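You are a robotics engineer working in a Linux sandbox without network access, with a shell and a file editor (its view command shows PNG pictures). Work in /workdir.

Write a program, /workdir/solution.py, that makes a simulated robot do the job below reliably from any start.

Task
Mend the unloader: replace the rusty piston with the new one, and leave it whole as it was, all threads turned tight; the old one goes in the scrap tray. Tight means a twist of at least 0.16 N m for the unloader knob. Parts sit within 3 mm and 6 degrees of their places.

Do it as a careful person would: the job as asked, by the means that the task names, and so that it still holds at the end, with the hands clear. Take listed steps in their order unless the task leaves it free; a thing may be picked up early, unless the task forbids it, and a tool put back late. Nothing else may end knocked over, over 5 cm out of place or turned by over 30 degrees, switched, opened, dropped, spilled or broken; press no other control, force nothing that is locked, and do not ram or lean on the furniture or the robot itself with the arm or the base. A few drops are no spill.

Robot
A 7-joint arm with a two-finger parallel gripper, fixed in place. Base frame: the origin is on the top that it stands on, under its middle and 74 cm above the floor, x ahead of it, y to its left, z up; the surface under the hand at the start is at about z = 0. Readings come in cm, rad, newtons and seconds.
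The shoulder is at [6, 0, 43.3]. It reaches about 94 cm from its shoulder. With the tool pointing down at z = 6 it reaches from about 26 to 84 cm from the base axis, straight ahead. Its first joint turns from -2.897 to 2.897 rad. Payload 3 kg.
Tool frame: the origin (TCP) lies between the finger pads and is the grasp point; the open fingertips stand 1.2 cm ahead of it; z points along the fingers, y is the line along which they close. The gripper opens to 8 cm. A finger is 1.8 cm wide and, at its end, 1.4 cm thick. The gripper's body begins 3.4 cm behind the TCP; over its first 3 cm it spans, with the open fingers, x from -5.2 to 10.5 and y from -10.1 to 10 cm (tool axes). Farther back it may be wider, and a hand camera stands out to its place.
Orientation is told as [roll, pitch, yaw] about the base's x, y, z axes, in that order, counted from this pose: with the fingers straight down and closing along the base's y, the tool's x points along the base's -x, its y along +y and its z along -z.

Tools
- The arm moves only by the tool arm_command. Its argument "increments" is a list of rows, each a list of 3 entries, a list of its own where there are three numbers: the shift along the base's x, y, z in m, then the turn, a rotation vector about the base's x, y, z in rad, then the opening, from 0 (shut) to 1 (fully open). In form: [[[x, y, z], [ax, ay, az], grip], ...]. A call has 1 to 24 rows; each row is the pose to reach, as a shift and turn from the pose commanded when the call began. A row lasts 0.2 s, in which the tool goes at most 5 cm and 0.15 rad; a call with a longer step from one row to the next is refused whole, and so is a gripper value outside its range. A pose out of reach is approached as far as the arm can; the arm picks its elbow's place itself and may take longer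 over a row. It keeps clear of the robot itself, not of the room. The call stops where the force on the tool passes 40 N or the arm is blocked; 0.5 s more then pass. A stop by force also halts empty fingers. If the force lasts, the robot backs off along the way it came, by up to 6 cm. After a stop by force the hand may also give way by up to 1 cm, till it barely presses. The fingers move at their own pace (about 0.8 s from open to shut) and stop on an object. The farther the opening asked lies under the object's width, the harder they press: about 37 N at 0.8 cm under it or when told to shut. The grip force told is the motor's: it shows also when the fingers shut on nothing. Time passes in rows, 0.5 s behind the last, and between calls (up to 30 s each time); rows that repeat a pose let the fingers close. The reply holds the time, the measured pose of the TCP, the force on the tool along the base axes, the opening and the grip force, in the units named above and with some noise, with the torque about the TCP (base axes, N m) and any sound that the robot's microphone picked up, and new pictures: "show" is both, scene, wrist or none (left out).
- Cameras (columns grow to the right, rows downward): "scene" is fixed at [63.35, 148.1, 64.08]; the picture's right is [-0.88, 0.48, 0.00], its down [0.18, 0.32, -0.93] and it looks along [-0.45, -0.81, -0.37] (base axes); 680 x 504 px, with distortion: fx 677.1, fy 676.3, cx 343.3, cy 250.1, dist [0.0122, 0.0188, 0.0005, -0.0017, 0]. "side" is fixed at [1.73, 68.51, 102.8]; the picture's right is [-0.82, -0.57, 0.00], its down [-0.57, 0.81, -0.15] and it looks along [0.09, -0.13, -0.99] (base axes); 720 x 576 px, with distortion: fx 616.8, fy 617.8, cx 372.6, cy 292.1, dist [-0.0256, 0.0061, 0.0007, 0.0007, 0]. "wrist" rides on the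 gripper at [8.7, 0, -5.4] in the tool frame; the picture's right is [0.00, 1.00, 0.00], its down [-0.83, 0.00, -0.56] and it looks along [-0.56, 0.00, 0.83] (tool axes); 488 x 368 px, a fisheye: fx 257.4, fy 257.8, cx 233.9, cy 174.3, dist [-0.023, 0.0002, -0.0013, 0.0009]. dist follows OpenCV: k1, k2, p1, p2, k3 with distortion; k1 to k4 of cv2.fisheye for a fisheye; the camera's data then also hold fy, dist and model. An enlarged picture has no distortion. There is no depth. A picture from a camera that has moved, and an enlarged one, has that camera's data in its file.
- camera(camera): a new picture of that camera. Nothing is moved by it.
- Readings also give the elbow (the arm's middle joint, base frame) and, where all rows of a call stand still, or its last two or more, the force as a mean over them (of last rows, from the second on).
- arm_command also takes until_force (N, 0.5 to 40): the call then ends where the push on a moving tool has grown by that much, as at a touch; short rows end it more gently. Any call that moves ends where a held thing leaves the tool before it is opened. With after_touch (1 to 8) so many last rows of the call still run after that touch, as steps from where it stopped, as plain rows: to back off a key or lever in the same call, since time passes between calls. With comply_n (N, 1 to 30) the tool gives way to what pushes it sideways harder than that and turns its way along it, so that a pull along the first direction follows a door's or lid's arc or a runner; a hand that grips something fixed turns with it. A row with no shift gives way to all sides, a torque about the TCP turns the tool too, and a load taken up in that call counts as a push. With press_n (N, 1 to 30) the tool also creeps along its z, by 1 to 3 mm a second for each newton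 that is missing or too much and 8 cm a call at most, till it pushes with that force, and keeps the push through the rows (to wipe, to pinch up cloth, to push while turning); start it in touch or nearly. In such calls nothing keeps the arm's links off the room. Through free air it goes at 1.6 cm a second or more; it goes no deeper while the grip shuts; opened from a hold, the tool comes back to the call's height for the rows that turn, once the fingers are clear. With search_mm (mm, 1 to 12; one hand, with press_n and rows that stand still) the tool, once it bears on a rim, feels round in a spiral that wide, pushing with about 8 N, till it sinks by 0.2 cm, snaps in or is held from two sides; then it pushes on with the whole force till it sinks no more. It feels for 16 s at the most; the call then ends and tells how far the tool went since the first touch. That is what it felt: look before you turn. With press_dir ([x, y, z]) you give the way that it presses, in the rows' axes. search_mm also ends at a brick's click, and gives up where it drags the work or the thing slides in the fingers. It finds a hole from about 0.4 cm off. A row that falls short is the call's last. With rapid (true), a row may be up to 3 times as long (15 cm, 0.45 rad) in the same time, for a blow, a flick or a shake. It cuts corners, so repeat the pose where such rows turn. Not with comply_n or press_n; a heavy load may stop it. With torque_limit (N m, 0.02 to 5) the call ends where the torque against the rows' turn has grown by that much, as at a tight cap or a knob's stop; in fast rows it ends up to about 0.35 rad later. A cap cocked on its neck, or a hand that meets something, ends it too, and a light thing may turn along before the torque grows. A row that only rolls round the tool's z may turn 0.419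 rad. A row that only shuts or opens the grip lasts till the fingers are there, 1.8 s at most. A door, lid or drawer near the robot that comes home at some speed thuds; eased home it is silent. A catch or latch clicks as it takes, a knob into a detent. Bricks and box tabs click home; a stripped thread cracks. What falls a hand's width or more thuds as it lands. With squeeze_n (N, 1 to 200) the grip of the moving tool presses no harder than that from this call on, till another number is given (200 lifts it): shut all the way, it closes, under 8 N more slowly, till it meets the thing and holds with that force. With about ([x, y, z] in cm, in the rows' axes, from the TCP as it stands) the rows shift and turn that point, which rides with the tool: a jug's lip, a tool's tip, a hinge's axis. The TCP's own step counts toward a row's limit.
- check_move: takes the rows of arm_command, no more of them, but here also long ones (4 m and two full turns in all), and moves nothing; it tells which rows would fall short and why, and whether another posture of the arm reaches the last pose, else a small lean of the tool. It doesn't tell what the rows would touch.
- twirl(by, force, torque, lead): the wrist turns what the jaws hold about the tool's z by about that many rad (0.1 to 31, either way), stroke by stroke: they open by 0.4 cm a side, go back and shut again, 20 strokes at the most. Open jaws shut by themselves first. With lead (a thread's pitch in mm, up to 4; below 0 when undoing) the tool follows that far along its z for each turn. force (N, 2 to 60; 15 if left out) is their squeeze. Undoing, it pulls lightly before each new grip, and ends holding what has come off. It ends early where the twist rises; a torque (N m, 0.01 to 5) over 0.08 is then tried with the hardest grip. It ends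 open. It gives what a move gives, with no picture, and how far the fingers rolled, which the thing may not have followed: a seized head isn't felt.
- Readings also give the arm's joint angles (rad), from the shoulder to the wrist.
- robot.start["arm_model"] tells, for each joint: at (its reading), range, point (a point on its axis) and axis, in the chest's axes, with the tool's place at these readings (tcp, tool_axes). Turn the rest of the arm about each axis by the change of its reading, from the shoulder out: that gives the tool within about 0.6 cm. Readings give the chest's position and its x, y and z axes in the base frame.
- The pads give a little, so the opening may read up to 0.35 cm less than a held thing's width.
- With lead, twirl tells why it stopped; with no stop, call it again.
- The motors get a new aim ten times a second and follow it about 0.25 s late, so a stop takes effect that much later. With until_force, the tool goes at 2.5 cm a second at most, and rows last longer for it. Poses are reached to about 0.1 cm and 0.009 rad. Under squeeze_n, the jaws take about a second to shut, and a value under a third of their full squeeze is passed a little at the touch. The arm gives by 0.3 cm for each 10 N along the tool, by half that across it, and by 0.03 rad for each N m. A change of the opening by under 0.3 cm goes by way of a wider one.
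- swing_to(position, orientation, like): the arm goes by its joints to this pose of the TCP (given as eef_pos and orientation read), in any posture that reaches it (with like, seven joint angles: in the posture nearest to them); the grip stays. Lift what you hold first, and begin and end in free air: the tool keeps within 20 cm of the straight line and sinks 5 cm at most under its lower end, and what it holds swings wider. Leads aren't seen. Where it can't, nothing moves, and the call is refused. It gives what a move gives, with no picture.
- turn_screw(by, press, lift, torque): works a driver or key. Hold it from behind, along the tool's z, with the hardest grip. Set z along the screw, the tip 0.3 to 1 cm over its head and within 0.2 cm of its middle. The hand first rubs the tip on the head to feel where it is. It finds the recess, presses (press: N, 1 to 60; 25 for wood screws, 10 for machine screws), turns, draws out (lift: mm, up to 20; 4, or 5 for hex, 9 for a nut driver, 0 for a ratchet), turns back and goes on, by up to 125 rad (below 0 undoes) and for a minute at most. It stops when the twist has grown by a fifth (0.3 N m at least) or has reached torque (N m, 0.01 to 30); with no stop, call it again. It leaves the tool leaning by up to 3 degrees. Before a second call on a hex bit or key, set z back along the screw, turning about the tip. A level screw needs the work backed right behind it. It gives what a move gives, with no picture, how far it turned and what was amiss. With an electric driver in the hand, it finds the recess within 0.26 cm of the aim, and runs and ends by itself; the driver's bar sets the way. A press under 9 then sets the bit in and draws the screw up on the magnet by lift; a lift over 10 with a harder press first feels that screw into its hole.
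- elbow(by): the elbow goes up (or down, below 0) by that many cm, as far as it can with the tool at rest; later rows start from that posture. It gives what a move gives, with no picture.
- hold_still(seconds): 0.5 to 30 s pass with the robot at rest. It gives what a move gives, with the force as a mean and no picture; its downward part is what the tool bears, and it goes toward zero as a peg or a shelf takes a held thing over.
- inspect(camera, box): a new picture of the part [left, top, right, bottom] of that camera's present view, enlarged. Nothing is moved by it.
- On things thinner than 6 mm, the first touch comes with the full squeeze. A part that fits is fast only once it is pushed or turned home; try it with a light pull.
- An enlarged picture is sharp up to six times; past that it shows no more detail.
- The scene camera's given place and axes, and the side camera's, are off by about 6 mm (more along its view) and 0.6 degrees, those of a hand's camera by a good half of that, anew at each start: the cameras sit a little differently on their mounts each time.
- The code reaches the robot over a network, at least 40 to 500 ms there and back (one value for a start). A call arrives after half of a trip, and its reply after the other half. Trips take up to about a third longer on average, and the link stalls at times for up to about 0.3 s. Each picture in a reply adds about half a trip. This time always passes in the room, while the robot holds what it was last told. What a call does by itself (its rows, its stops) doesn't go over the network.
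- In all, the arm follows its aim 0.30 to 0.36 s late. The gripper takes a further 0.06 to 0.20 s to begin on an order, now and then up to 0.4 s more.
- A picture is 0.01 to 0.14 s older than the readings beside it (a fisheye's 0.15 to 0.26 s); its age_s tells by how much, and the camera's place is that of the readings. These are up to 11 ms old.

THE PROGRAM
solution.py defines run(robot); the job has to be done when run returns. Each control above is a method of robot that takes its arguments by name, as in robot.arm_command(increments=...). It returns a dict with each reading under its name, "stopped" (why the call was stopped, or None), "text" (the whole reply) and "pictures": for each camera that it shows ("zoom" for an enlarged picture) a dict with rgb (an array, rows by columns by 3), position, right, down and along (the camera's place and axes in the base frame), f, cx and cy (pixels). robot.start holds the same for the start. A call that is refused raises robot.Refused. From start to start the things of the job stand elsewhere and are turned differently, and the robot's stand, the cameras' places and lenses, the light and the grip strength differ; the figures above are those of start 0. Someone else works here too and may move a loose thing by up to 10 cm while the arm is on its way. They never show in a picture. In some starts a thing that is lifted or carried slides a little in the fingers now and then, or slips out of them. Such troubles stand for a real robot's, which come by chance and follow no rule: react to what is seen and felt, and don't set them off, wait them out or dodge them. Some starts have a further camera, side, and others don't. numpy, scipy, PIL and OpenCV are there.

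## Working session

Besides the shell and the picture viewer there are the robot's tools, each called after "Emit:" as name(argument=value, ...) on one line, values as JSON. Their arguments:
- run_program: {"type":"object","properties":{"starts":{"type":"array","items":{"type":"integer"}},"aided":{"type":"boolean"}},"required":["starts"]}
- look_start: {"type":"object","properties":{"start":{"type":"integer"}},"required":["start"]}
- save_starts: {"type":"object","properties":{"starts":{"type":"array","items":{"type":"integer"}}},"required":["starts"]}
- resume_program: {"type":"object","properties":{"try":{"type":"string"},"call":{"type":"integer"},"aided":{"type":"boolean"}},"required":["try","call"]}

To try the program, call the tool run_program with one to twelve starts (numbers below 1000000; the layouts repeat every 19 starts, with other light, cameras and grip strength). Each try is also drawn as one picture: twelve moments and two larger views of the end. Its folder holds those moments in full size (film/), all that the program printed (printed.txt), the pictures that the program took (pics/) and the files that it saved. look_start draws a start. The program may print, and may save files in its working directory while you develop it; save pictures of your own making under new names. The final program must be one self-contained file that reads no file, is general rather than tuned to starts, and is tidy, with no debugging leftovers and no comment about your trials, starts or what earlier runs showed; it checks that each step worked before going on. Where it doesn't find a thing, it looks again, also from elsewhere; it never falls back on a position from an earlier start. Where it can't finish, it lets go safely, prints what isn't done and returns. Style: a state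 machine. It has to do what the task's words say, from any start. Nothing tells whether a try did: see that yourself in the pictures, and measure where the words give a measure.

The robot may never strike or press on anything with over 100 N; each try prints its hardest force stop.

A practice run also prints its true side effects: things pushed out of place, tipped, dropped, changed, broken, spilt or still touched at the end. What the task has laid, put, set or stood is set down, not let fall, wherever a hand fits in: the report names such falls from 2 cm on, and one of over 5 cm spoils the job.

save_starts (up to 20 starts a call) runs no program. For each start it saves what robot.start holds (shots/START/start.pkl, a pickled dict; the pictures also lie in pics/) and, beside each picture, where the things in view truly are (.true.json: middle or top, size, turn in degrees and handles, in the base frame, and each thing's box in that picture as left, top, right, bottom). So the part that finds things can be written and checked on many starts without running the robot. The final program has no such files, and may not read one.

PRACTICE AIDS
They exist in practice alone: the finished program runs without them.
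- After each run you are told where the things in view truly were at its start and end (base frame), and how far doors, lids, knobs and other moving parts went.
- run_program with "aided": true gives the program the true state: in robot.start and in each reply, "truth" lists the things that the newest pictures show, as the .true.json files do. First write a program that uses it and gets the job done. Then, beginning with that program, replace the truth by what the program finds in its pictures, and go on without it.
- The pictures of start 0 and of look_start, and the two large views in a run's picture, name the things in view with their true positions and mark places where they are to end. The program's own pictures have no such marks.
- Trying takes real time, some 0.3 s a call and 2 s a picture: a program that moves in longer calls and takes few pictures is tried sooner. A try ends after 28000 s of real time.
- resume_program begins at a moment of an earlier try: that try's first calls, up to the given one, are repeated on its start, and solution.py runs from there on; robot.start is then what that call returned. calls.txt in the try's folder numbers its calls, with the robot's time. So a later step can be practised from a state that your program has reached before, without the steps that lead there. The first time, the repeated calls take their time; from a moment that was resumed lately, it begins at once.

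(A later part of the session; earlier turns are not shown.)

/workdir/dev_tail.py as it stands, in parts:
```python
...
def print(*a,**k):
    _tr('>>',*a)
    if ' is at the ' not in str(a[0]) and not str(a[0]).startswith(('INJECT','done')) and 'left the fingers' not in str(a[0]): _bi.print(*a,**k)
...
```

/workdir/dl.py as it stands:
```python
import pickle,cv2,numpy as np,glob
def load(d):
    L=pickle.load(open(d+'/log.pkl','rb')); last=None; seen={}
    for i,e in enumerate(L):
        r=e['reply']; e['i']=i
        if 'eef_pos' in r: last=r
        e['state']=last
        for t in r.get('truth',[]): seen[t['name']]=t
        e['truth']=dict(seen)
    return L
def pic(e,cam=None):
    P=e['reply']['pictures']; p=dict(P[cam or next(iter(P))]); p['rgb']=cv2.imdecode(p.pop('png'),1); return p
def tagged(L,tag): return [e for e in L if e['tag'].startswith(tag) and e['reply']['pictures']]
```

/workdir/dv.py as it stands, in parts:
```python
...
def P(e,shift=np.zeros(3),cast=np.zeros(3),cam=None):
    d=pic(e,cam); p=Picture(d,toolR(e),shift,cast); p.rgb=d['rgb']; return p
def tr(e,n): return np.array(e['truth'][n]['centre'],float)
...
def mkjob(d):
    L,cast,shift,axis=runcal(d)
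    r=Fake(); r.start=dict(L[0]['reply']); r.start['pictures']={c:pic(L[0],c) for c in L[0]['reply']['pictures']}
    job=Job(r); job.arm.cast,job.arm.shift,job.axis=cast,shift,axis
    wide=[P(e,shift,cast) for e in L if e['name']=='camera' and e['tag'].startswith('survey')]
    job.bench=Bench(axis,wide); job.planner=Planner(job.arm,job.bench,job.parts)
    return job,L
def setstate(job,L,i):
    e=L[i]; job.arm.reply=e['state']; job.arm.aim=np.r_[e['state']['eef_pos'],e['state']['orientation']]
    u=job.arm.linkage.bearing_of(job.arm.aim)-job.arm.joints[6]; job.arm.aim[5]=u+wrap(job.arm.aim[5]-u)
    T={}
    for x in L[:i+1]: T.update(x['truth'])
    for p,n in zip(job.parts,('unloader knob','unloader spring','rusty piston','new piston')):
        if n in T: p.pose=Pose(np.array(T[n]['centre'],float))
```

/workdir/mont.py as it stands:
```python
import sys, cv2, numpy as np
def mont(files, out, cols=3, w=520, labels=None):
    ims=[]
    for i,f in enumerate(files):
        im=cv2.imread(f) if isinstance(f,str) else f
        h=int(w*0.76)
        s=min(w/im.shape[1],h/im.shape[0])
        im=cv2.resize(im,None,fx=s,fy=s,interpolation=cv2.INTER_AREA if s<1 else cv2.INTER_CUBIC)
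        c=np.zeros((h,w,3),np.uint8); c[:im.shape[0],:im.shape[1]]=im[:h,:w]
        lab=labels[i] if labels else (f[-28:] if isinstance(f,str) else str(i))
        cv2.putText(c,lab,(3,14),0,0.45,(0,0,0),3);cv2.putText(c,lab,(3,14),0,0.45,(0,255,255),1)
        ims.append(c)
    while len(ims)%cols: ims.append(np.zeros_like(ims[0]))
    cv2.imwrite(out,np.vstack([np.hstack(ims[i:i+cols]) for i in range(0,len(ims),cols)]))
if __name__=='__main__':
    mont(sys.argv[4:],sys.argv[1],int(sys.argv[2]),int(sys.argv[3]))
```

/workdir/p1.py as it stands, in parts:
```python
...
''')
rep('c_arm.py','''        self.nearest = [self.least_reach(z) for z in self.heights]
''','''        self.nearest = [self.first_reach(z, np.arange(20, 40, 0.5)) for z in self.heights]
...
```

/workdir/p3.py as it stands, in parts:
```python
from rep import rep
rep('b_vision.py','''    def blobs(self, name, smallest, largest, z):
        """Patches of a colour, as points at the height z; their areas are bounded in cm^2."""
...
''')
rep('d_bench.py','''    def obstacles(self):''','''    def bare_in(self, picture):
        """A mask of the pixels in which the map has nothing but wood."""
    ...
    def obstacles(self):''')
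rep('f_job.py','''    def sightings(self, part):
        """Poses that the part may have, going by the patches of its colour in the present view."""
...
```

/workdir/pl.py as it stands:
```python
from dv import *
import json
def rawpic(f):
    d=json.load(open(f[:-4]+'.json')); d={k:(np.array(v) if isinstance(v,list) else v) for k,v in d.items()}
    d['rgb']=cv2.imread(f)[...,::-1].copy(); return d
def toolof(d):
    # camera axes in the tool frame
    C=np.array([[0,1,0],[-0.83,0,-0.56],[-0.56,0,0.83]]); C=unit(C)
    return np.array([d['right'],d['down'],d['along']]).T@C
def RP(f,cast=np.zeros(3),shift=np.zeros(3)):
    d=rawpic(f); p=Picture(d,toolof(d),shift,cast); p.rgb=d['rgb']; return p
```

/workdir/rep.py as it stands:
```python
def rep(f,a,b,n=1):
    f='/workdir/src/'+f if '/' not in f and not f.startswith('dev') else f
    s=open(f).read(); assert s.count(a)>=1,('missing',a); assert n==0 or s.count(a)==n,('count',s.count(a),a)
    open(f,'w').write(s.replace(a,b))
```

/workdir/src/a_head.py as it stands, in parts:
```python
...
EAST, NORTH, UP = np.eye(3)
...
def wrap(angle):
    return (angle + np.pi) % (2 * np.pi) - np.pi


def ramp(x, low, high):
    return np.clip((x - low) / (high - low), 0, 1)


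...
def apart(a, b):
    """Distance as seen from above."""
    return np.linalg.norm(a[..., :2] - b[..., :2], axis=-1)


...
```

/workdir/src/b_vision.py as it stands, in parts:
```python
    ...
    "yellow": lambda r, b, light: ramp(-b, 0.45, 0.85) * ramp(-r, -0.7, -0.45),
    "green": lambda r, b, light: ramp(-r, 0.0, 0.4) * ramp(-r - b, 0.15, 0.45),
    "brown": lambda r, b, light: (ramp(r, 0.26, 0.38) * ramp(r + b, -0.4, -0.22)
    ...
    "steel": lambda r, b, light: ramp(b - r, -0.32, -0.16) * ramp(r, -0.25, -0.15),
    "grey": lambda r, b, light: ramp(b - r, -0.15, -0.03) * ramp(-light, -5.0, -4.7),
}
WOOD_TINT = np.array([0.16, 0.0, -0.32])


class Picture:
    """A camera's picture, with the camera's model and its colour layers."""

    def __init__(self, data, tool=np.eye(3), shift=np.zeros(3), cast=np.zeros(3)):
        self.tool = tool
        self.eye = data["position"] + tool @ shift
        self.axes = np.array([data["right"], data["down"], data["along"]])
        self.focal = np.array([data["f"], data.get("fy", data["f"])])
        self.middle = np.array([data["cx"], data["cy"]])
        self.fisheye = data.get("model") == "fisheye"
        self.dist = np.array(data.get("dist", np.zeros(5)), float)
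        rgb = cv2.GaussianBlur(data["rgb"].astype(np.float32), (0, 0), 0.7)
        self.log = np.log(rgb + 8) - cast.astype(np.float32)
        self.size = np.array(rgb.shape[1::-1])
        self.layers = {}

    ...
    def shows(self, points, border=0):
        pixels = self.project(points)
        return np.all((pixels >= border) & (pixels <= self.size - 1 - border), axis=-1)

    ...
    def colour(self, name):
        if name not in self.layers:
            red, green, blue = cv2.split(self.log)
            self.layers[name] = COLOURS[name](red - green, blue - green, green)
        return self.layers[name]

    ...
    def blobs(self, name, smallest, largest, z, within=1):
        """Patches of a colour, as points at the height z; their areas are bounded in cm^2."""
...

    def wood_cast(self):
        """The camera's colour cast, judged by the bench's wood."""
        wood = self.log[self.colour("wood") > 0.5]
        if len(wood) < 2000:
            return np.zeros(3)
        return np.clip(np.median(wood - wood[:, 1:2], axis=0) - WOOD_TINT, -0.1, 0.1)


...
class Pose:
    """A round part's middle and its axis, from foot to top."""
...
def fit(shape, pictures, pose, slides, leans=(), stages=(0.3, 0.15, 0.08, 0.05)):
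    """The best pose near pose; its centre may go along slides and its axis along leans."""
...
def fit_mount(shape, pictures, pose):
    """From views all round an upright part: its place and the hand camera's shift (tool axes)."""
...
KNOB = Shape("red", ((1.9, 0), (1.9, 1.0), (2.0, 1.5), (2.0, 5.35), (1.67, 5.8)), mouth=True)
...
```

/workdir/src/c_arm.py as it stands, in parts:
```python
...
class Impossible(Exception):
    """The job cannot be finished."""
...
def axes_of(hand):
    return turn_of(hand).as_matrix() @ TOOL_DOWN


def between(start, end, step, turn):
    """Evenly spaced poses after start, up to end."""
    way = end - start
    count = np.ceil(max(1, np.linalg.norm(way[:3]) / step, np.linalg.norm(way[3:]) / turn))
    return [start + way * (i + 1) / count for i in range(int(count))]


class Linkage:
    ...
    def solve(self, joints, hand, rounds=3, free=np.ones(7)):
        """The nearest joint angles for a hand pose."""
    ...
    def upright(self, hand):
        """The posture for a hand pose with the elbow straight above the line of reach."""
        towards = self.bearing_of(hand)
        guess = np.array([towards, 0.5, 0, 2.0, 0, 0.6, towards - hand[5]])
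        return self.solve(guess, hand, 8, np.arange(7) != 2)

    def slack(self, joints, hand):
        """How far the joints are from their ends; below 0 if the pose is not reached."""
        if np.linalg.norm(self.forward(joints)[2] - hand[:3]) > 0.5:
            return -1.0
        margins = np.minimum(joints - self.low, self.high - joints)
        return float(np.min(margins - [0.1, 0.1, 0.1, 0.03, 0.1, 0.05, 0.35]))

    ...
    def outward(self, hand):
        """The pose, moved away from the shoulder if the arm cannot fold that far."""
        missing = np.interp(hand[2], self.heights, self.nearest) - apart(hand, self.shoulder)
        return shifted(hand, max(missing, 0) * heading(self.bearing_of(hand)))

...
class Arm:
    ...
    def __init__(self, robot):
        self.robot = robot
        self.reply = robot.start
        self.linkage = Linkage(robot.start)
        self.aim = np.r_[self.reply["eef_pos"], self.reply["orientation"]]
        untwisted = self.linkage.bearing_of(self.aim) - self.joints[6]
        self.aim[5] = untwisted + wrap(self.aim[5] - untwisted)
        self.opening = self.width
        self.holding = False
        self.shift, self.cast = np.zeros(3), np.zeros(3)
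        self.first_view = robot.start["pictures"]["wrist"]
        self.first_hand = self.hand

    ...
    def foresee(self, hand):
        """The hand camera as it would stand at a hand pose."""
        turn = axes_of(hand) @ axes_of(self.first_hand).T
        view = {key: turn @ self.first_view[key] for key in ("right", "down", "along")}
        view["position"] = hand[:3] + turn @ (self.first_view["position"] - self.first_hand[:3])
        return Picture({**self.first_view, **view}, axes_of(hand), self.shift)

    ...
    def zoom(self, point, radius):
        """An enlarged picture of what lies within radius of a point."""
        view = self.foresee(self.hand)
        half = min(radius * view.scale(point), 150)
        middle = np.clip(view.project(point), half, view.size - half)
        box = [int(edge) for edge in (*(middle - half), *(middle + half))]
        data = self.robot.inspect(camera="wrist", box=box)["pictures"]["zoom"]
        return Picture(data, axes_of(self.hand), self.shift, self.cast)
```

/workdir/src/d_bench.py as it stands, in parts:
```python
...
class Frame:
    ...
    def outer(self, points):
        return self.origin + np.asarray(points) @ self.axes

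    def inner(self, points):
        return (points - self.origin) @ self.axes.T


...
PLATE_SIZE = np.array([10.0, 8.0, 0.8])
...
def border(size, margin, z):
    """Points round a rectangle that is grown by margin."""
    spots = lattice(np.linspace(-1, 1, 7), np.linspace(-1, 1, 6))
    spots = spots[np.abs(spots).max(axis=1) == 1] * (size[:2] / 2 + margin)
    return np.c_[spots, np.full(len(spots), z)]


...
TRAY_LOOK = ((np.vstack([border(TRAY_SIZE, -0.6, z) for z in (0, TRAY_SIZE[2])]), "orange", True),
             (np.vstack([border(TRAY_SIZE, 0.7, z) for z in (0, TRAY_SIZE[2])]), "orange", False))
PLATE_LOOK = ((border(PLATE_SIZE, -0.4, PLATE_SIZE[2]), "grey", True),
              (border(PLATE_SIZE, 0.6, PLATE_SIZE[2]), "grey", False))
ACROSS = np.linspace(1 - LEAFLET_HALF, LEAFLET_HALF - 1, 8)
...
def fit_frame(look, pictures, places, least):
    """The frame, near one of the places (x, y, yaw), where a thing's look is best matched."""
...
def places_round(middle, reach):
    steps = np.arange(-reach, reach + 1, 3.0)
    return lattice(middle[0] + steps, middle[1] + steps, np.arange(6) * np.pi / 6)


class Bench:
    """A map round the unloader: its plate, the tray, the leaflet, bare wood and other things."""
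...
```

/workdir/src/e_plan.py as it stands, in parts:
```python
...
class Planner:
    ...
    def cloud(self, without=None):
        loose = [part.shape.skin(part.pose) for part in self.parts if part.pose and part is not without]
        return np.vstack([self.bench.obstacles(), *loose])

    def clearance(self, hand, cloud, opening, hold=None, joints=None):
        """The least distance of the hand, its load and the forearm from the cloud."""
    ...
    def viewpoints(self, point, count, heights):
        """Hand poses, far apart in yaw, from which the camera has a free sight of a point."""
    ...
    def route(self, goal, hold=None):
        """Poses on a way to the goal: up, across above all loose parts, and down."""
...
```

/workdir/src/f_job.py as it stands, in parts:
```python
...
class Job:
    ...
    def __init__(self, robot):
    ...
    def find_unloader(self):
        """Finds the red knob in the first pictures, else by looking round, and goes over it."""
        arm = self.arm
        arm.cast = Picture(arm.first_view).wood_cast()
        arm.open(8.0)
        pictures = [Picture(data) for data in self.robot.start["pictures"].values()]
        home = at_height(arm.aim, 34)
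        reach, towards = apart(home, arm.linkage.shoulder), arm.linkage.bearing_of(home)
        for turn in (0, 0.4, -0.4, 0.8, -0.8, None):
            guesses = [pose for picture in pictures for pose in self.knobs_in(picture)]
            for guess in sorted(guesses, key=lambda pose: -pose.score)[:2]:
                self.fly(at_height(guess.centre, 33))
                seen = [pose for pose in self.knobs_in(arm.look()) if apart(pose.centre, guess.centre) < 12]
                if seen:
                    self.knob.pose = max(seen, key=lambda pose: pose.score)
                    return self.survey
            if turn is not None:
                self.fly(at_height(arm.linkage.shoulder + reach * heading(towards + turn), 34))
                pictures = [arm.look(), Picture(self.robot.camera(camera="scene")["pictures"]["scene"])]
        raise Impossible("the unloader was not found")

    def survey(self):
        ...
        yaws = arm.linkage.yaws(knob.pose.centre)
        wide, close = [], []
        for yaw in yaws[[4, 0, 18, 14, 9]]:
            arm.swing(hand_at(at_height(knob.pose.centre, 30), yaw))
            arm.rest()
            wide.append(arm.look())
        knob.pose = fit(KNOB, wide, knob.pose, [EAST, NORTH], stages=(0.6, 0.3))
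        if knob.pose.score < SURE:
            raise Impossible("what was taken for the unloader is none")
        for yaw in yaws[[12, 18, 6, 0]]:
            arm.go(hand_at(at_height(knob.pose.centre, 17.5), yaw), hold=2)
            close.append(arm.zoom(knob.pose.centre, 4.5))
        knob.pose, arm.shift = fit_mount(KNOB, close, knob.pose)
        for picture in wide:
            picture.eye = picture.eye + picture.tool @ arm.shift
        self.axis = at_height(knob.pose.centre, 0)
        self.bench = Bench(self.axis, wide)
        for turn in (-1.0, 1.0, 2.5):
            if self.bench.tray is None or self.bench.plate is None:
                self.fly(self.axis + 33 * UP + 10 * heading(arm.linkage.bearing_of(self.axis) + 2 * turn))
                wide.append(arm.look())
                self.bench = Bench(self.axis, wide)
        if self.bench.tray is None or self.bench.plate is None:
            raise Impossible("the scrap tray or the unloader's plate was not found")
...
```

View /workdir/v/m.png

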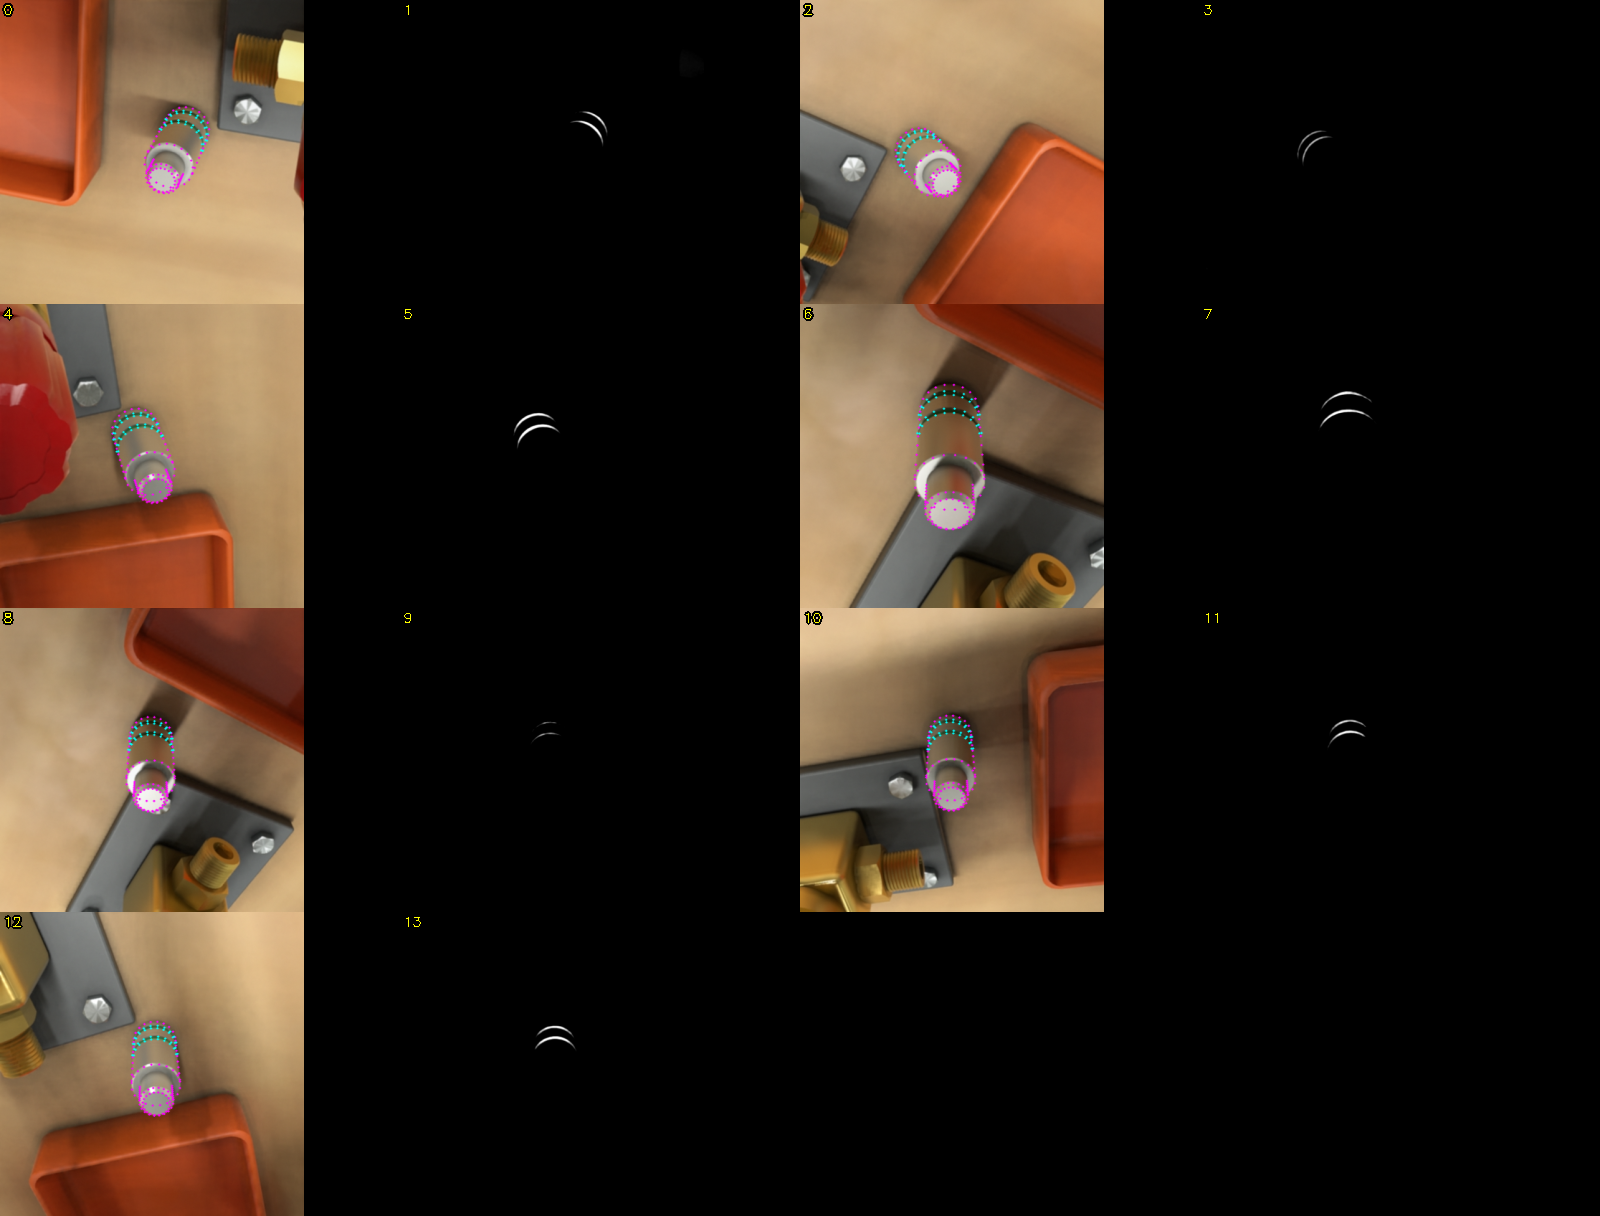

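```bash
cd /workdir; for n in 14 16; do grep -n -m3 -B7 -A3 "no free way" runs/019_start$n/trace.txt | cut -c1-190 | head -32; echo; done; cat > t43.py <<'E'
from dv import *
E=[]
for d in sorted(glob.glob('runs/019*')):
    job,L=mkjob(d); cast,shift=job.arm.cast,job.arm.shift; n=0
    for e in L:
        if e['name']=='camera' and e['tag'].startswith('sightings') and n<8:
            t=[x for x in e['reply']['truth'] if x['name']=='scrap tray']
            if not t: continue
            n+=1; p=P(e,shift,cast); f=fit_frame(TRAY_LOOK,[p],places_round(job.bench.tray.origin,15),0.0)
            E.append((f.score,apart(f.origin,np.array(t[0]['centre'])),abs(wrap(2*(f.yaw-np.radians(t[0]['yaw']))))/2,p.shows(f.outer(TRAY_LOOK[1][0])).mean()))
    print(d,job.bench.tray.score,apart(job.bench.tray.origin,np.array(L[30]['truth']['scrap tray']['centre'])))
E=np.array(E); print(E[np.argsort(E[:,0])][::2])
E
python t43.py
```

```text
42-[179 t273] pick_up rusty piston
43->> pick_up: a move stopped short: stopped in row 11: the force on the tool changed by as much as was asked; the commanded pose now lies on the row's line, as far along as the tool got
44-[182 t283] recover rusty piston
45-[185 t290] locate rusty piston
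46-      184 confirm False [ 38.73 -19.09   2.22] ax[-0.53  0.56  0.64] s0.62 | true [38.7, -19.1, 2.2] tilt 51 yaw 67.0
47-      187 sightings ['[ 39.03 -18.79   0.9 ] ax[-0.45  0.89  0.  ] s0.64']
48-      187 confirm False [ 39.03 -18.79   0.9 ] ax[-0.45  0.89  0.  ] s0.64 | true [38.7, -19.1, 2.2] tilt 51 yaw 67.0
49:>> locate: no free way there
50-[188 t293] recover rusty piston
51-[191 t299] locate rusty piston
52-      190 confirm False [ 39.03 -18.79   0.9 ] ax[-0.45  0.89  0.  ] s0.64 | true [38.7, -19.1, 2.2] tilt 51 yaw 67.0
53-      193 sightings ['[ 38.99 -18.79   0.9 ] ax[-0.46  0.89  0.  ] s0.64']
54-      193 confirm False [ 38.99 -18.79   0.9 ] ax[-0.46  0.89  0.  ] s0.64 | true [38.7, -19.1, 2.2] tilt 51 yaw 67.0
55:>> locate: no free way there
56-[194 t300] recover rusty piston
57-[197 t306] locate rusty piston
58-      196 confirm False [ 38.99 -18.79   0.9 ] ax[-0.46  0.89  0.  ] s0.64 | true [38.7, -19.1, 2.2] tilt 51 yaw 67.0
59-      199 sightings ['[ 39.01 -18.82   0.9 ] ax[-0.46  0.89  0.  ] s0.64']
60-      199 confirm False [ 39.01 -18.82   0.9 ] ax[-0.46  0.89  0.  ] s0.64 | true [38.7, -19.1, 2.2] tilt 51 yaw 67.0
61:>> locate: no free way there
62-[200 t308] recover rusty piston
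63-[203 t313] locate rusty piston
64-      202 confirm False [ 39.01 -18.82   0.9 ] ax[-0.46  0.89  0.  ] s0.64 | true [38.7, -19.1, 2.2] tilt 51 yaw 67.0

27->> INJECT put_on_bench spring at [ 45.57 -25.29  14.1 ] row 1 of 9
28->> put_on_bench: the part left the fingers
29-[165 t225] recover spring
30-[168 t232] locate spring
31-      172 sightings ['[ 74.32 -50.41   1.  ] ax[0.33 0.94 0.  ] s0.44', '[ 66.23 -41.99   1.4 ] ax[0. 0. 1.] s0.43', '[ 69.94 -45.92   1.4 ] ax[0. 0. 1.] s0.42']
32-      175 sightings ['[ 47.47 -50.83   1.  ] ax[-0.3   0.95  0.  ] s0.75']
33-      175 confirm False [ 47.47 -50.83   1.  ] ax[-0.3   0.95  0.  ] s0.75 | true [47.6, -50.8, 1.0] tilt 90 yaw -162.0
34:>> locate: no free way there
35-[178 t241] recover spring
36-[181 t248] locate spring
37-      180 confirm False [ 47.47 -50.83   1.  ] ax[-0.3   0.95  0.  ] s0.75 | true [47.6, -50.8, 1.0] tilt 90 yaw -162.0
38-      183 sightings ['[ 47.57 -50.8    1.  ] ax[ 0.31 -0.95  0.  ] s0.75']
39-      183 confirm False [ 47.57 -50.8    1.  ] ax[ 0.31 -0.95  0.  ] s0.75 | true [47.6, -50.8, 1.0] tilt 90 yaw -162.0
40:>> locate: no free way there
41-[186 t252] recover spring
42-[189 t258] locate spring
43-      188 confirm False [ 47.57 -50.8    1.  ] ax[ 0.31 -0.95  0.  ] s0.75 | true [47.6, -50.8, 1.0] tilt 90 yaw -162.0
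44-      191 sightings ['[ 47.56 -50.82   1.  ] ax[-0.31  0.95  0.  ] s0.75']
45-      191 confirm False [ 47.56 -50.82   1.  ] ax[-0.31  0.95  0.  ] s0.75 | true [47.6, -50.8, 1.0] tilt 90 yaw -162.0
46:>> locate: no free way there
47-[194 t263] recover spring
48-[197 t269] locate spring
49-      196 confirm False [ 47.56 -50.82   1.  ] ax[-0.31  0.95  0.  ] s0.75 | true [47.6, -50.8, 1.0] tilt 90 yaw -162.0

runs/019_start0 0.7035663230132057 0.21089719801452686
runs/019_start10 0.7001516073271592 0.18486184847764614
runs/019_start11 0.7131292685326694 0.15705665485779724
runs/019_start13 0.7529076512617315 0.4682558970197747
runs/019_start14 0.7470399983958191 0.25637062646965564
runs/019_start15 0.7675110300436573 0.25625121437730153
runs/019_start16 0.7678679750468149 0.14131393982307017
runs/019_start17 0.7154263645885491 0.24009531061209027
runs/019_start18 0.7135073191170402 0.001207771633238785
runs/019_start27 0.7763111200788575 0.4070588227617361
runs/019_start6 0.7374982538138336 0.1414929997723557
runs/019_start9 0.724132723275123 0.16883175279685617
[[ 0.08 17.47  1.06  0.82]
 [ 0.52  0.69  0.01  1.  ]
 [ 0.58  0.37  0.03  1.  ]
 [ 0.58  0.42  0.01  1.  ]
 [ 0.6   0.6   0.01  1.  ]
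 [ 0.62  0.41  0.02  0.59]
 [ 0.63  0.2   0.01  1.  ]
 [ 0.63  1.02  0.1   0.75]
 [ 0.64  0.41  0.01  1.  ]
 [ 0.64  0.65  0.03  0.32]
 [ 0.64  0.41  0.03  1.  ]
 [ 0.65  2.3   1.56  0.36]
 [ 0.65  0.38  0.02  1.  ]
 [ 0.65  0.66  0.03  0.7 ]
 [ 0.65  2.19  1.55  0.36]
 [ 0.65  0.32  0.    0.34]
 [ 0.66  0.58  0.01  1.  ]
 [ 0.66  0.54  0.01  1.  ]
 [ 0.67  0.25  0.05  0.34]
 [ 0.67  0.57  0.12  0.41]
 [ 0.68  2.36  1.57  0.41]
 [ 0.68  0.34  0.02  1.  ]
 [ 0.68  0.79  0.02  1.  ]
 [ 0.69  0.28  0.04  1.  ]
 [ 0.69  0.13  0.05  1.  ]
 [ 0.7   0.43  0.03  1.  ]
 [ 0.7   0.35  0.02  1.  ]
 [ 0.7   0.11  0.01  1.  ]
 [ 0.71  0.29  0.01  1.  ]
 [ 0.71  0.27  0.    1.  ]
 [ 0.71  0.56  0.    1.  ]
 [ 0.71  0.16  0.07  1.  ]
 [ 0.72  0.28  0.03  1.  ]
 [ 0.73  0.71  0.02  0.45]
 [ 0.73  0.48  0.    1.  ]
 [ 0.74  0.27  0.    1.  ]
 [ 0.75  0.67  0.01  1.  ]
 [ 0.76  0.22  0.01  1.  ]
 [ 0.76  0.36  0.02  0.91]
 [ 0.77  0.26  0.02  0.84]
 [ 0.79  0.71  0.01  1.  ]
 [ 0.8   0.19  0.    0.8 ]]
```

```bash
cd /workdir; cat > t44.py <<'E'
from dv import *
for n,i,mid in (('14',187,[39.03,-18.79,0.9]),('16',175,[47.47,-50.83,1.])):
    d='runs/019_start'+n; job,L=mkjob(d); setstate(job,L,i); pl=job.planner; lk=job.arm.linkage; mid=np.array(mid)
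    print(n,[(e['i'],e['name'],e['reply'].get('eef_pos')) for e in L[i:i+4]])
    j=i
    while not L[j+1]['tag'].startswith('recover'): j+=1
    setstate(job,L,j)
    print(' aim',job.arm.aim,job.arm.joints,'slack',lk.slack(job.arm.joints,job.arm.aim),'leaflet',job.bench.leaflet.inner(mid))
    for h in pl.viewpoints(mid,3,mid[2]+np.array([10,13,16,20,25])):
        print(' vp',h,lk.upright(h),lk.slack(lk.upright(h),h),pl.clearance(h,pl.cloud(),8,None,lk.upright(h)))
        try: pl.route(lk.outward(h)); print('   ok')
        except Trouble as t:
            print('   ',t); jn=job.arm.joints
            for hh in between(job.arm.aim,h,3,0.125): jn=lk.solve(jn,hh,2)
            print('   ',jn,lk.slack(jn,h),pl.clearance(h,pl.cloud(),8,None,jn))
print(lk.low,lk.high)
E
python t44.py
```

```text
14 [(187, 'inspect', None), (188, 'hold_still', [38.65, -19.2, 23.86]), (189, 'arm_command', [38.65, -19.2, 23.86]), (190, 'arm_command', [38.69, -19.05, 24.92])]
 aim [ 38.65 -19.2   23.86   0.    -0.01   0.7 ] [-1.69 -0.27  1.26  2.77  0.55  0.52 -1.61] slack 0.23686999999999994 leaflet [ 9.57 -9.09  0.9 ]
 vp [ 39.03 -18.79  10.9    0.     0.    -0.48] [-0.52  0.38  0.    2.72 -0.    0.04 -0.03] 0.28602866705241037 5.1231318437389195
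   ok
 vp [ 39.03 -18.79  10.9    0.     0.     2.38] [-0.52  0.38  0.    2.72 -0.    0.04 -2.9 ] 0.2846929779598202 5.352106251037682
   ok
 vp [ 39.03 -18.79  10.9    0.     0.    -1.44] [-0.52  0.38  0.    2.72 -0.    0.04  0.92] 0.2859693625585591 4.06046765945348
   ok
16 [(175, 'inspect', None), (176, 'arm_command', [47.61, -50.73, 17.08]), (177, 'inspect', None), (178, 'hold_still', [47.58, -50.82, 17.08])]
 aim [ 47.61 -50.73  17.08   0.     0.     1.77] [-0.53  0.73 -0.38  1.77  0.38  0.72 -2.89] slack 0.4057400000000003 leaflet [-32.99  10.8    1.  ]
 vp [ 47.47 -50.83  17.     0.     0.     1.77] [-0.89  0.69  0.    1.78 -0.    0.67 -2.66] 0.6368697104823241 1.3537972577574582
   ok
 vp [ 47.47 -50.83  14.     0.     0.    -2.05] [-0.89  0.75  0.    1.77  0.    0.63  1.16] 0.5656930587677925 1.6558246531570973
    no free way there
    [-0.11  1.07 -0.91  1.69  1.03  0.94  0.6 ] 0.5584590042430609 1.6558246531570973
[-2.86 -1.73 -2.86  0.1  -2.86 -0.58 -3.65] [2.86 1.73 2.86 3.04 2.86 3.12 2.08]
```

```bash
cd /workdir; cp -r src src_020; cat > p4.py <<'E'
from rep import rep
# ---- colours and cast
rep('b_vision.py','''    "green": lambda r, b, light: ramp(-r, 0.0, 0.4) * ramp(-r - b, 0.15, 0.45),''','''    "green": lambda r, b, light: ramp(-r, -0.15, 0.15) * ramp(-r - b, 0.15, 0.4),''')
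rep('b_vision.py','''    "grey": lambda r, b, light: ramp(b - r, -0.15, -0.03) * ramp(-light, -5.0, -4.7),
}
WOOD_TINT = np.array([0.16, 0.0, -0.32])
''','''}
WOOD = np.array([5.07, 4.91, 4.59])     # the bench's log(R, G, B) for which these colours hold
''')
rep('b_vision.py','''    def wood_cast(self):
        """The camera's colour cast, judged by the bench's wood."""
        wood = self.log[self.colour("wood") > 0.5]
        if len(wood) < 2000:
            return np.zeros(3)
        return np.clip(np.median(wood - wood[:, 1:2], axis=0) - WOOD_TINT, -0.1, 0.1)
''','''    def correct(self, shift, cast):
        """Takes the camera's true mount (tool axes) and its colour cast into account."""
        self.eye = self.eye + self.tool @ shift
        self.log = self.log - cast.astype(np.float32)
        self.layers = {}
        return self


def colour_cast(pictures):
    """What the light and the camera add to log(R, G, B), judged by the bench's unclipped wood."""
    wood = np.vstack([p.log[(p.colour("wood") > 0.2) & (p.log.max(axis=-1) < 5.55)] for p in pictures])
    return np.median(wood[:, 1]) + np.median(wood - wood[:, 1:2], axis=0) - WOOD
''')
rep('b_vision.py','''    def __init__(self, data, tool=np.eye(3), shift=np.zeros(3), cast=np.zeros(3)):
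        self.tool = tool
        self.eye = data["position"] + tool @ shift
''','''    def __init__(self, data, tool=np.eye(3)):
        self.tool = tool
        self.eye = np.array(data["position"], float)
''')
rep('b_vision.py','np.log(rgb + 8) - cast.astype(np.float32)','np.log(rgb + 8)')
rep('c_arm.py','Picture({**self.first_view, **view}, axes_of(hand), self.shift)','Picture({**self.first_view, **view}, axes_of(hand)).correct(self.shift, self.cast)')
rep('c_arm.py','''["wrist"]
        return Picture(data, axes_of(self.hand), self.shift, self.cast)''','''["wrist"]
        return Picture(data, axes_of(self.hand)).correct(self.shift, self.cast)''')
rep('c_arm.py','''["zoom"]
        return Picture(data, axes_of(self.hand), self.shift, self.cast)''','''["zoom"]
        return Picture(data, axes_of(self.hand)).correct(self.shift, self.cast)''')
rep('f_job.py','''        arm.cast = Picture(arm.first_view).wood_cast()
''','')
rep('f_job.py','''            raise Impossible("what was taken for the unloader is none")
''','''            raise Impossible("what was taken for the unloader is none")
        arm.cast = colour_cast(wide)
''')
rep('f_job.py','''        for picture in wide:
            picture.eye = picture.eye + picture.tool @ arm.shift
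''','''        wide = [picture.correct(arm.shift, arm.cast) for picture in wide]
''')
rep('d_bench.py','''PLATE_LOOK = ((border(PLATE_SIZE, -0.4, PLATE_SIZE[2]), "grey", True),
              (border(PLATE_SIZE, 0.6, PLATE_SIZE[2]), "grey", False))''','''PLATE_LOOK = ((border(PLATE_SIZE, -0.4, PLATE_SIZE[2]), "steel", True),
              (border(PLATE_SIZE, 0.6, PLATE_SIZE[2]), "steel", False))''')
E
python p4.py; sed -i 's/p=Picture(d,toolR(e),shift,cast)/p=Picture(d,toolR(e)).correct(shift,cast)/; s/cast=Picture(pic(L\[0\],.wrist.)).wood_cast()/cast=colour_cast([P(e) for e in L if e["name"]=="camera" and e["tag"].startswith("survey")][:5])/' dv.py; sed -i 's/p=Picture(d,toolof(d),shift,cast)/p=Picture(d,toolof(d)).correct(shift,cast)/' pl.py
cat > t45.py <<'E'
from pl import *
for d in sorted(glob.glob('runs/020*'))+sorted(glob.glob('runs/018*')):
    d+='/pics/'
    fs=sorted(glob.glob(d+'*_wrist.png')); z=sorted(glob.glob(d+'*_zoom.png'))[:4]; fs=[f for f in fs if f<z[0]][-5:]
    cast=colour_cast([RP(f) for f in fs]); W=[RP(f,cast) for f in fs]
    k=max((fit(KNOB,W,Pose(p),[EAST,NORTH],stages=(0.6,0.3)) for p in W[0].blobs('deep red',3,45,9.7)),key=lambda p:p.score)
    s0=k.score
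    k,shift=fit_mount(KNOB,[RP(f,cast) for f in z],k); W=[RP(f,cast,shift) for f in fs]
    b=Bench(k.centre,W)
    print(d[5:-6],cast,'%.2f %.2f'%(s0,k.score),[f and round(f.score,2) for f in (b.plate,b.tray,b.leaflet)],b.plate.inner(b.axis)[:2],'wood %.2f'%b.wood[48:-48,48:-48].mean(),flush=True)
E
python t45.py
```

```text
020_start104 [0.23 0.16 0.11] 0.66 0.57 [0.62, 0.74, 0.54] [-0.04  0.  ] wood 0.89
020_start105 [-0.02 -0.01 -0.01] 0.77 0.58 [0.62, 0.73, 0.52] [-0.03 -0.07] wood 0.82
020_start106 [-0.01 -0.03  0.  ] 0.57 0.58 [0.65, 0.73, 0.45] [-0.11 -0.02] wood 0.91
020_start108 [-0.03 -0.   -0.  ] 0.51 0.59 [0.63, 0.75, 0.52] [ 0.16 -0.02] wood 0.89
020_start109 [-0.01 -0.03  0.03] 0.67 0.63 [0.63, 0.77, 0.5] [-0.08  0.01] wood 0.66
020_start110 [ 0.05 -0.   -0.05] 0.78 0.62 [0.62, 0.71, 0.51] [-0.21 -0.02] wood 0.82
020_start111 [0.11 0.07 0.03] 0.63 0.59 [0.65, 0.7, 0.48] [-0.02 -0.01] wood 0.77
020_start112 [ 0.04  0.03 -0.01] 0.77 0.56 [0.6, 0.68, 0.51] [ 0.29 -0.03] wood 0.82
020_start113 [0.06 0.04 0.04] 0.59 0.62 [0.64, 0.73, 0.53] [-0.1  -0.03] wood 0.84
020_start114 [-0.05 -0.13 -0.14] 0.74 0.57 [0.66, 0.74, 0.46] [-0.07 -0.04] wood 0.88
018_start0 [0.09 0.11 0.13] 0.65 0.58 [0.61, 0.72, 0.44] [-0.25  0.02] wood 0.87
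018_start1 [-0.02 -0.01  0.02] 0.70 0.59 [0.63, 0.74, 0.46] [-0.27  0.03] wood 0.86
018_start12 [-0.11 -0.08 -0.04] 0.49 0.59 [0.64, 0.72, 0.49] [-0.14 -0.  ] wood 0.78
018_start2 [-0.18 -0.2  -0.24] 0.78 0.60 [0.63, 0.72, 0.52] [-0.01  0.07] wood 0.72
018_start21 [ 0.01 -0.   -0.02] 0.54 0.60 [0.66, 0.72, 0.49] [0.03 0.05] wood 0.71
018_start22 [0.09 0.09 0.08] 0.48 0.59 [0.6, 0.75, 0.47] [-0.31 -0.01] wood 0.86
018_start3 [-0.14 -0.1  -0.03] 0.72 0.59 [0.64, 0.74, 0.48] [-0.01  0.09] wood 0.84
018_start4 [ 0.02 -0.05 -0.08] 0.68 0.57 [0.65, 0.68, 0.42] [-0.06  0.01] wood 0.74
018_start5 [-0.01 -0.08 -0.12] 0.52 0.58 [0.68, 0.73, 0.52] [-0.    0.08] wood 0.83
018_start6 [ 0.04  0.01 -0.03] 0.60 0.57 [0.62, 0.74, 0.53] [ 0.22 -0.01] wood 0.72
018_start7 [ 0.05  0.03 -0.02] 0.69 0.60 [0.68, 0.72, 0.49] [ 0.   -0.13] wood 0.86
018_start8 [0.14 0.12 0.05] 0.47 0.58 [0.64, 0.73, 0.46] [-0.02  0.06] wood 0.86
```

```bash
cd /workdir; cat > t46.py <<'E'
from pl import *
R=[]
for d in sorted(glob.glob('runs/020*'))+sorted(glob.glob('runs/01[789]*')):
    d+='/pics/'
    fs=sorted(glob.glob(d+'*_wrist.png')); z=sorted(glob.glob(d+'*_zoom.png'))[:4]; pre=[f for f in fs if f<z[0]]
    W=[RP(f) for f in pre[-5:]]
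    k=max((fit(KNOB,W,Pose(p),[EAST,NORTH],stages=(0.6,0.3)) for p in W[0].blobs('deep red',3,45,9.7)),key=lambda p:p.score)
    row=[]
    for f in sorted(glob.glob(d+'000*.png'))[:1]+[pre[-6]]:
        p=RP(f); ps=[fit(KNOB,[p],Pose(q),[1.5*EAST,1.5*NORTH],stages=(0.6,0.4)) for q in p.blobs('deep red',3,45,9.7) if 25<np.hypot(q[0]-6,q[1])<80]
        row+=[max([q.score for q in ps if apart(q.centre,k.centre)<10]+[0]),max([q.score for q in ps if apart(q.centre,k.centre)>=10]+[0])]
    R.append(row+[len(pre)])
R=np.array(R); print(np.sort(R,axis=0)[[0,1,2,3,4,6,10,20,-3,-2,-1]])
E
python t46.py
```

```text
[[0.7  0.3  0.81 0.   7.  ]
 [0.7  0.31 0.81 0.   7.  ]
 [0.71 0.32 0.81 0.   7.  ]
 [0.79 0.32 0.82 0.16 7.  ]
 [0.81 0.32 0.82 0.16 7.  ]
 [0.81 0.35 0.83 0.17 7.  ]
 [0.83 0.37 0.83 0.17 7.  ]
 [0.85 0.38 0.84 0.27 7.  ]
 [0.89 0.41 0.86 0.44 7.  ]
 [0.9  0.41 0.86 0.45 7.  ]
 [0.9  0.41 0.87 0.45 7.  ]]
```

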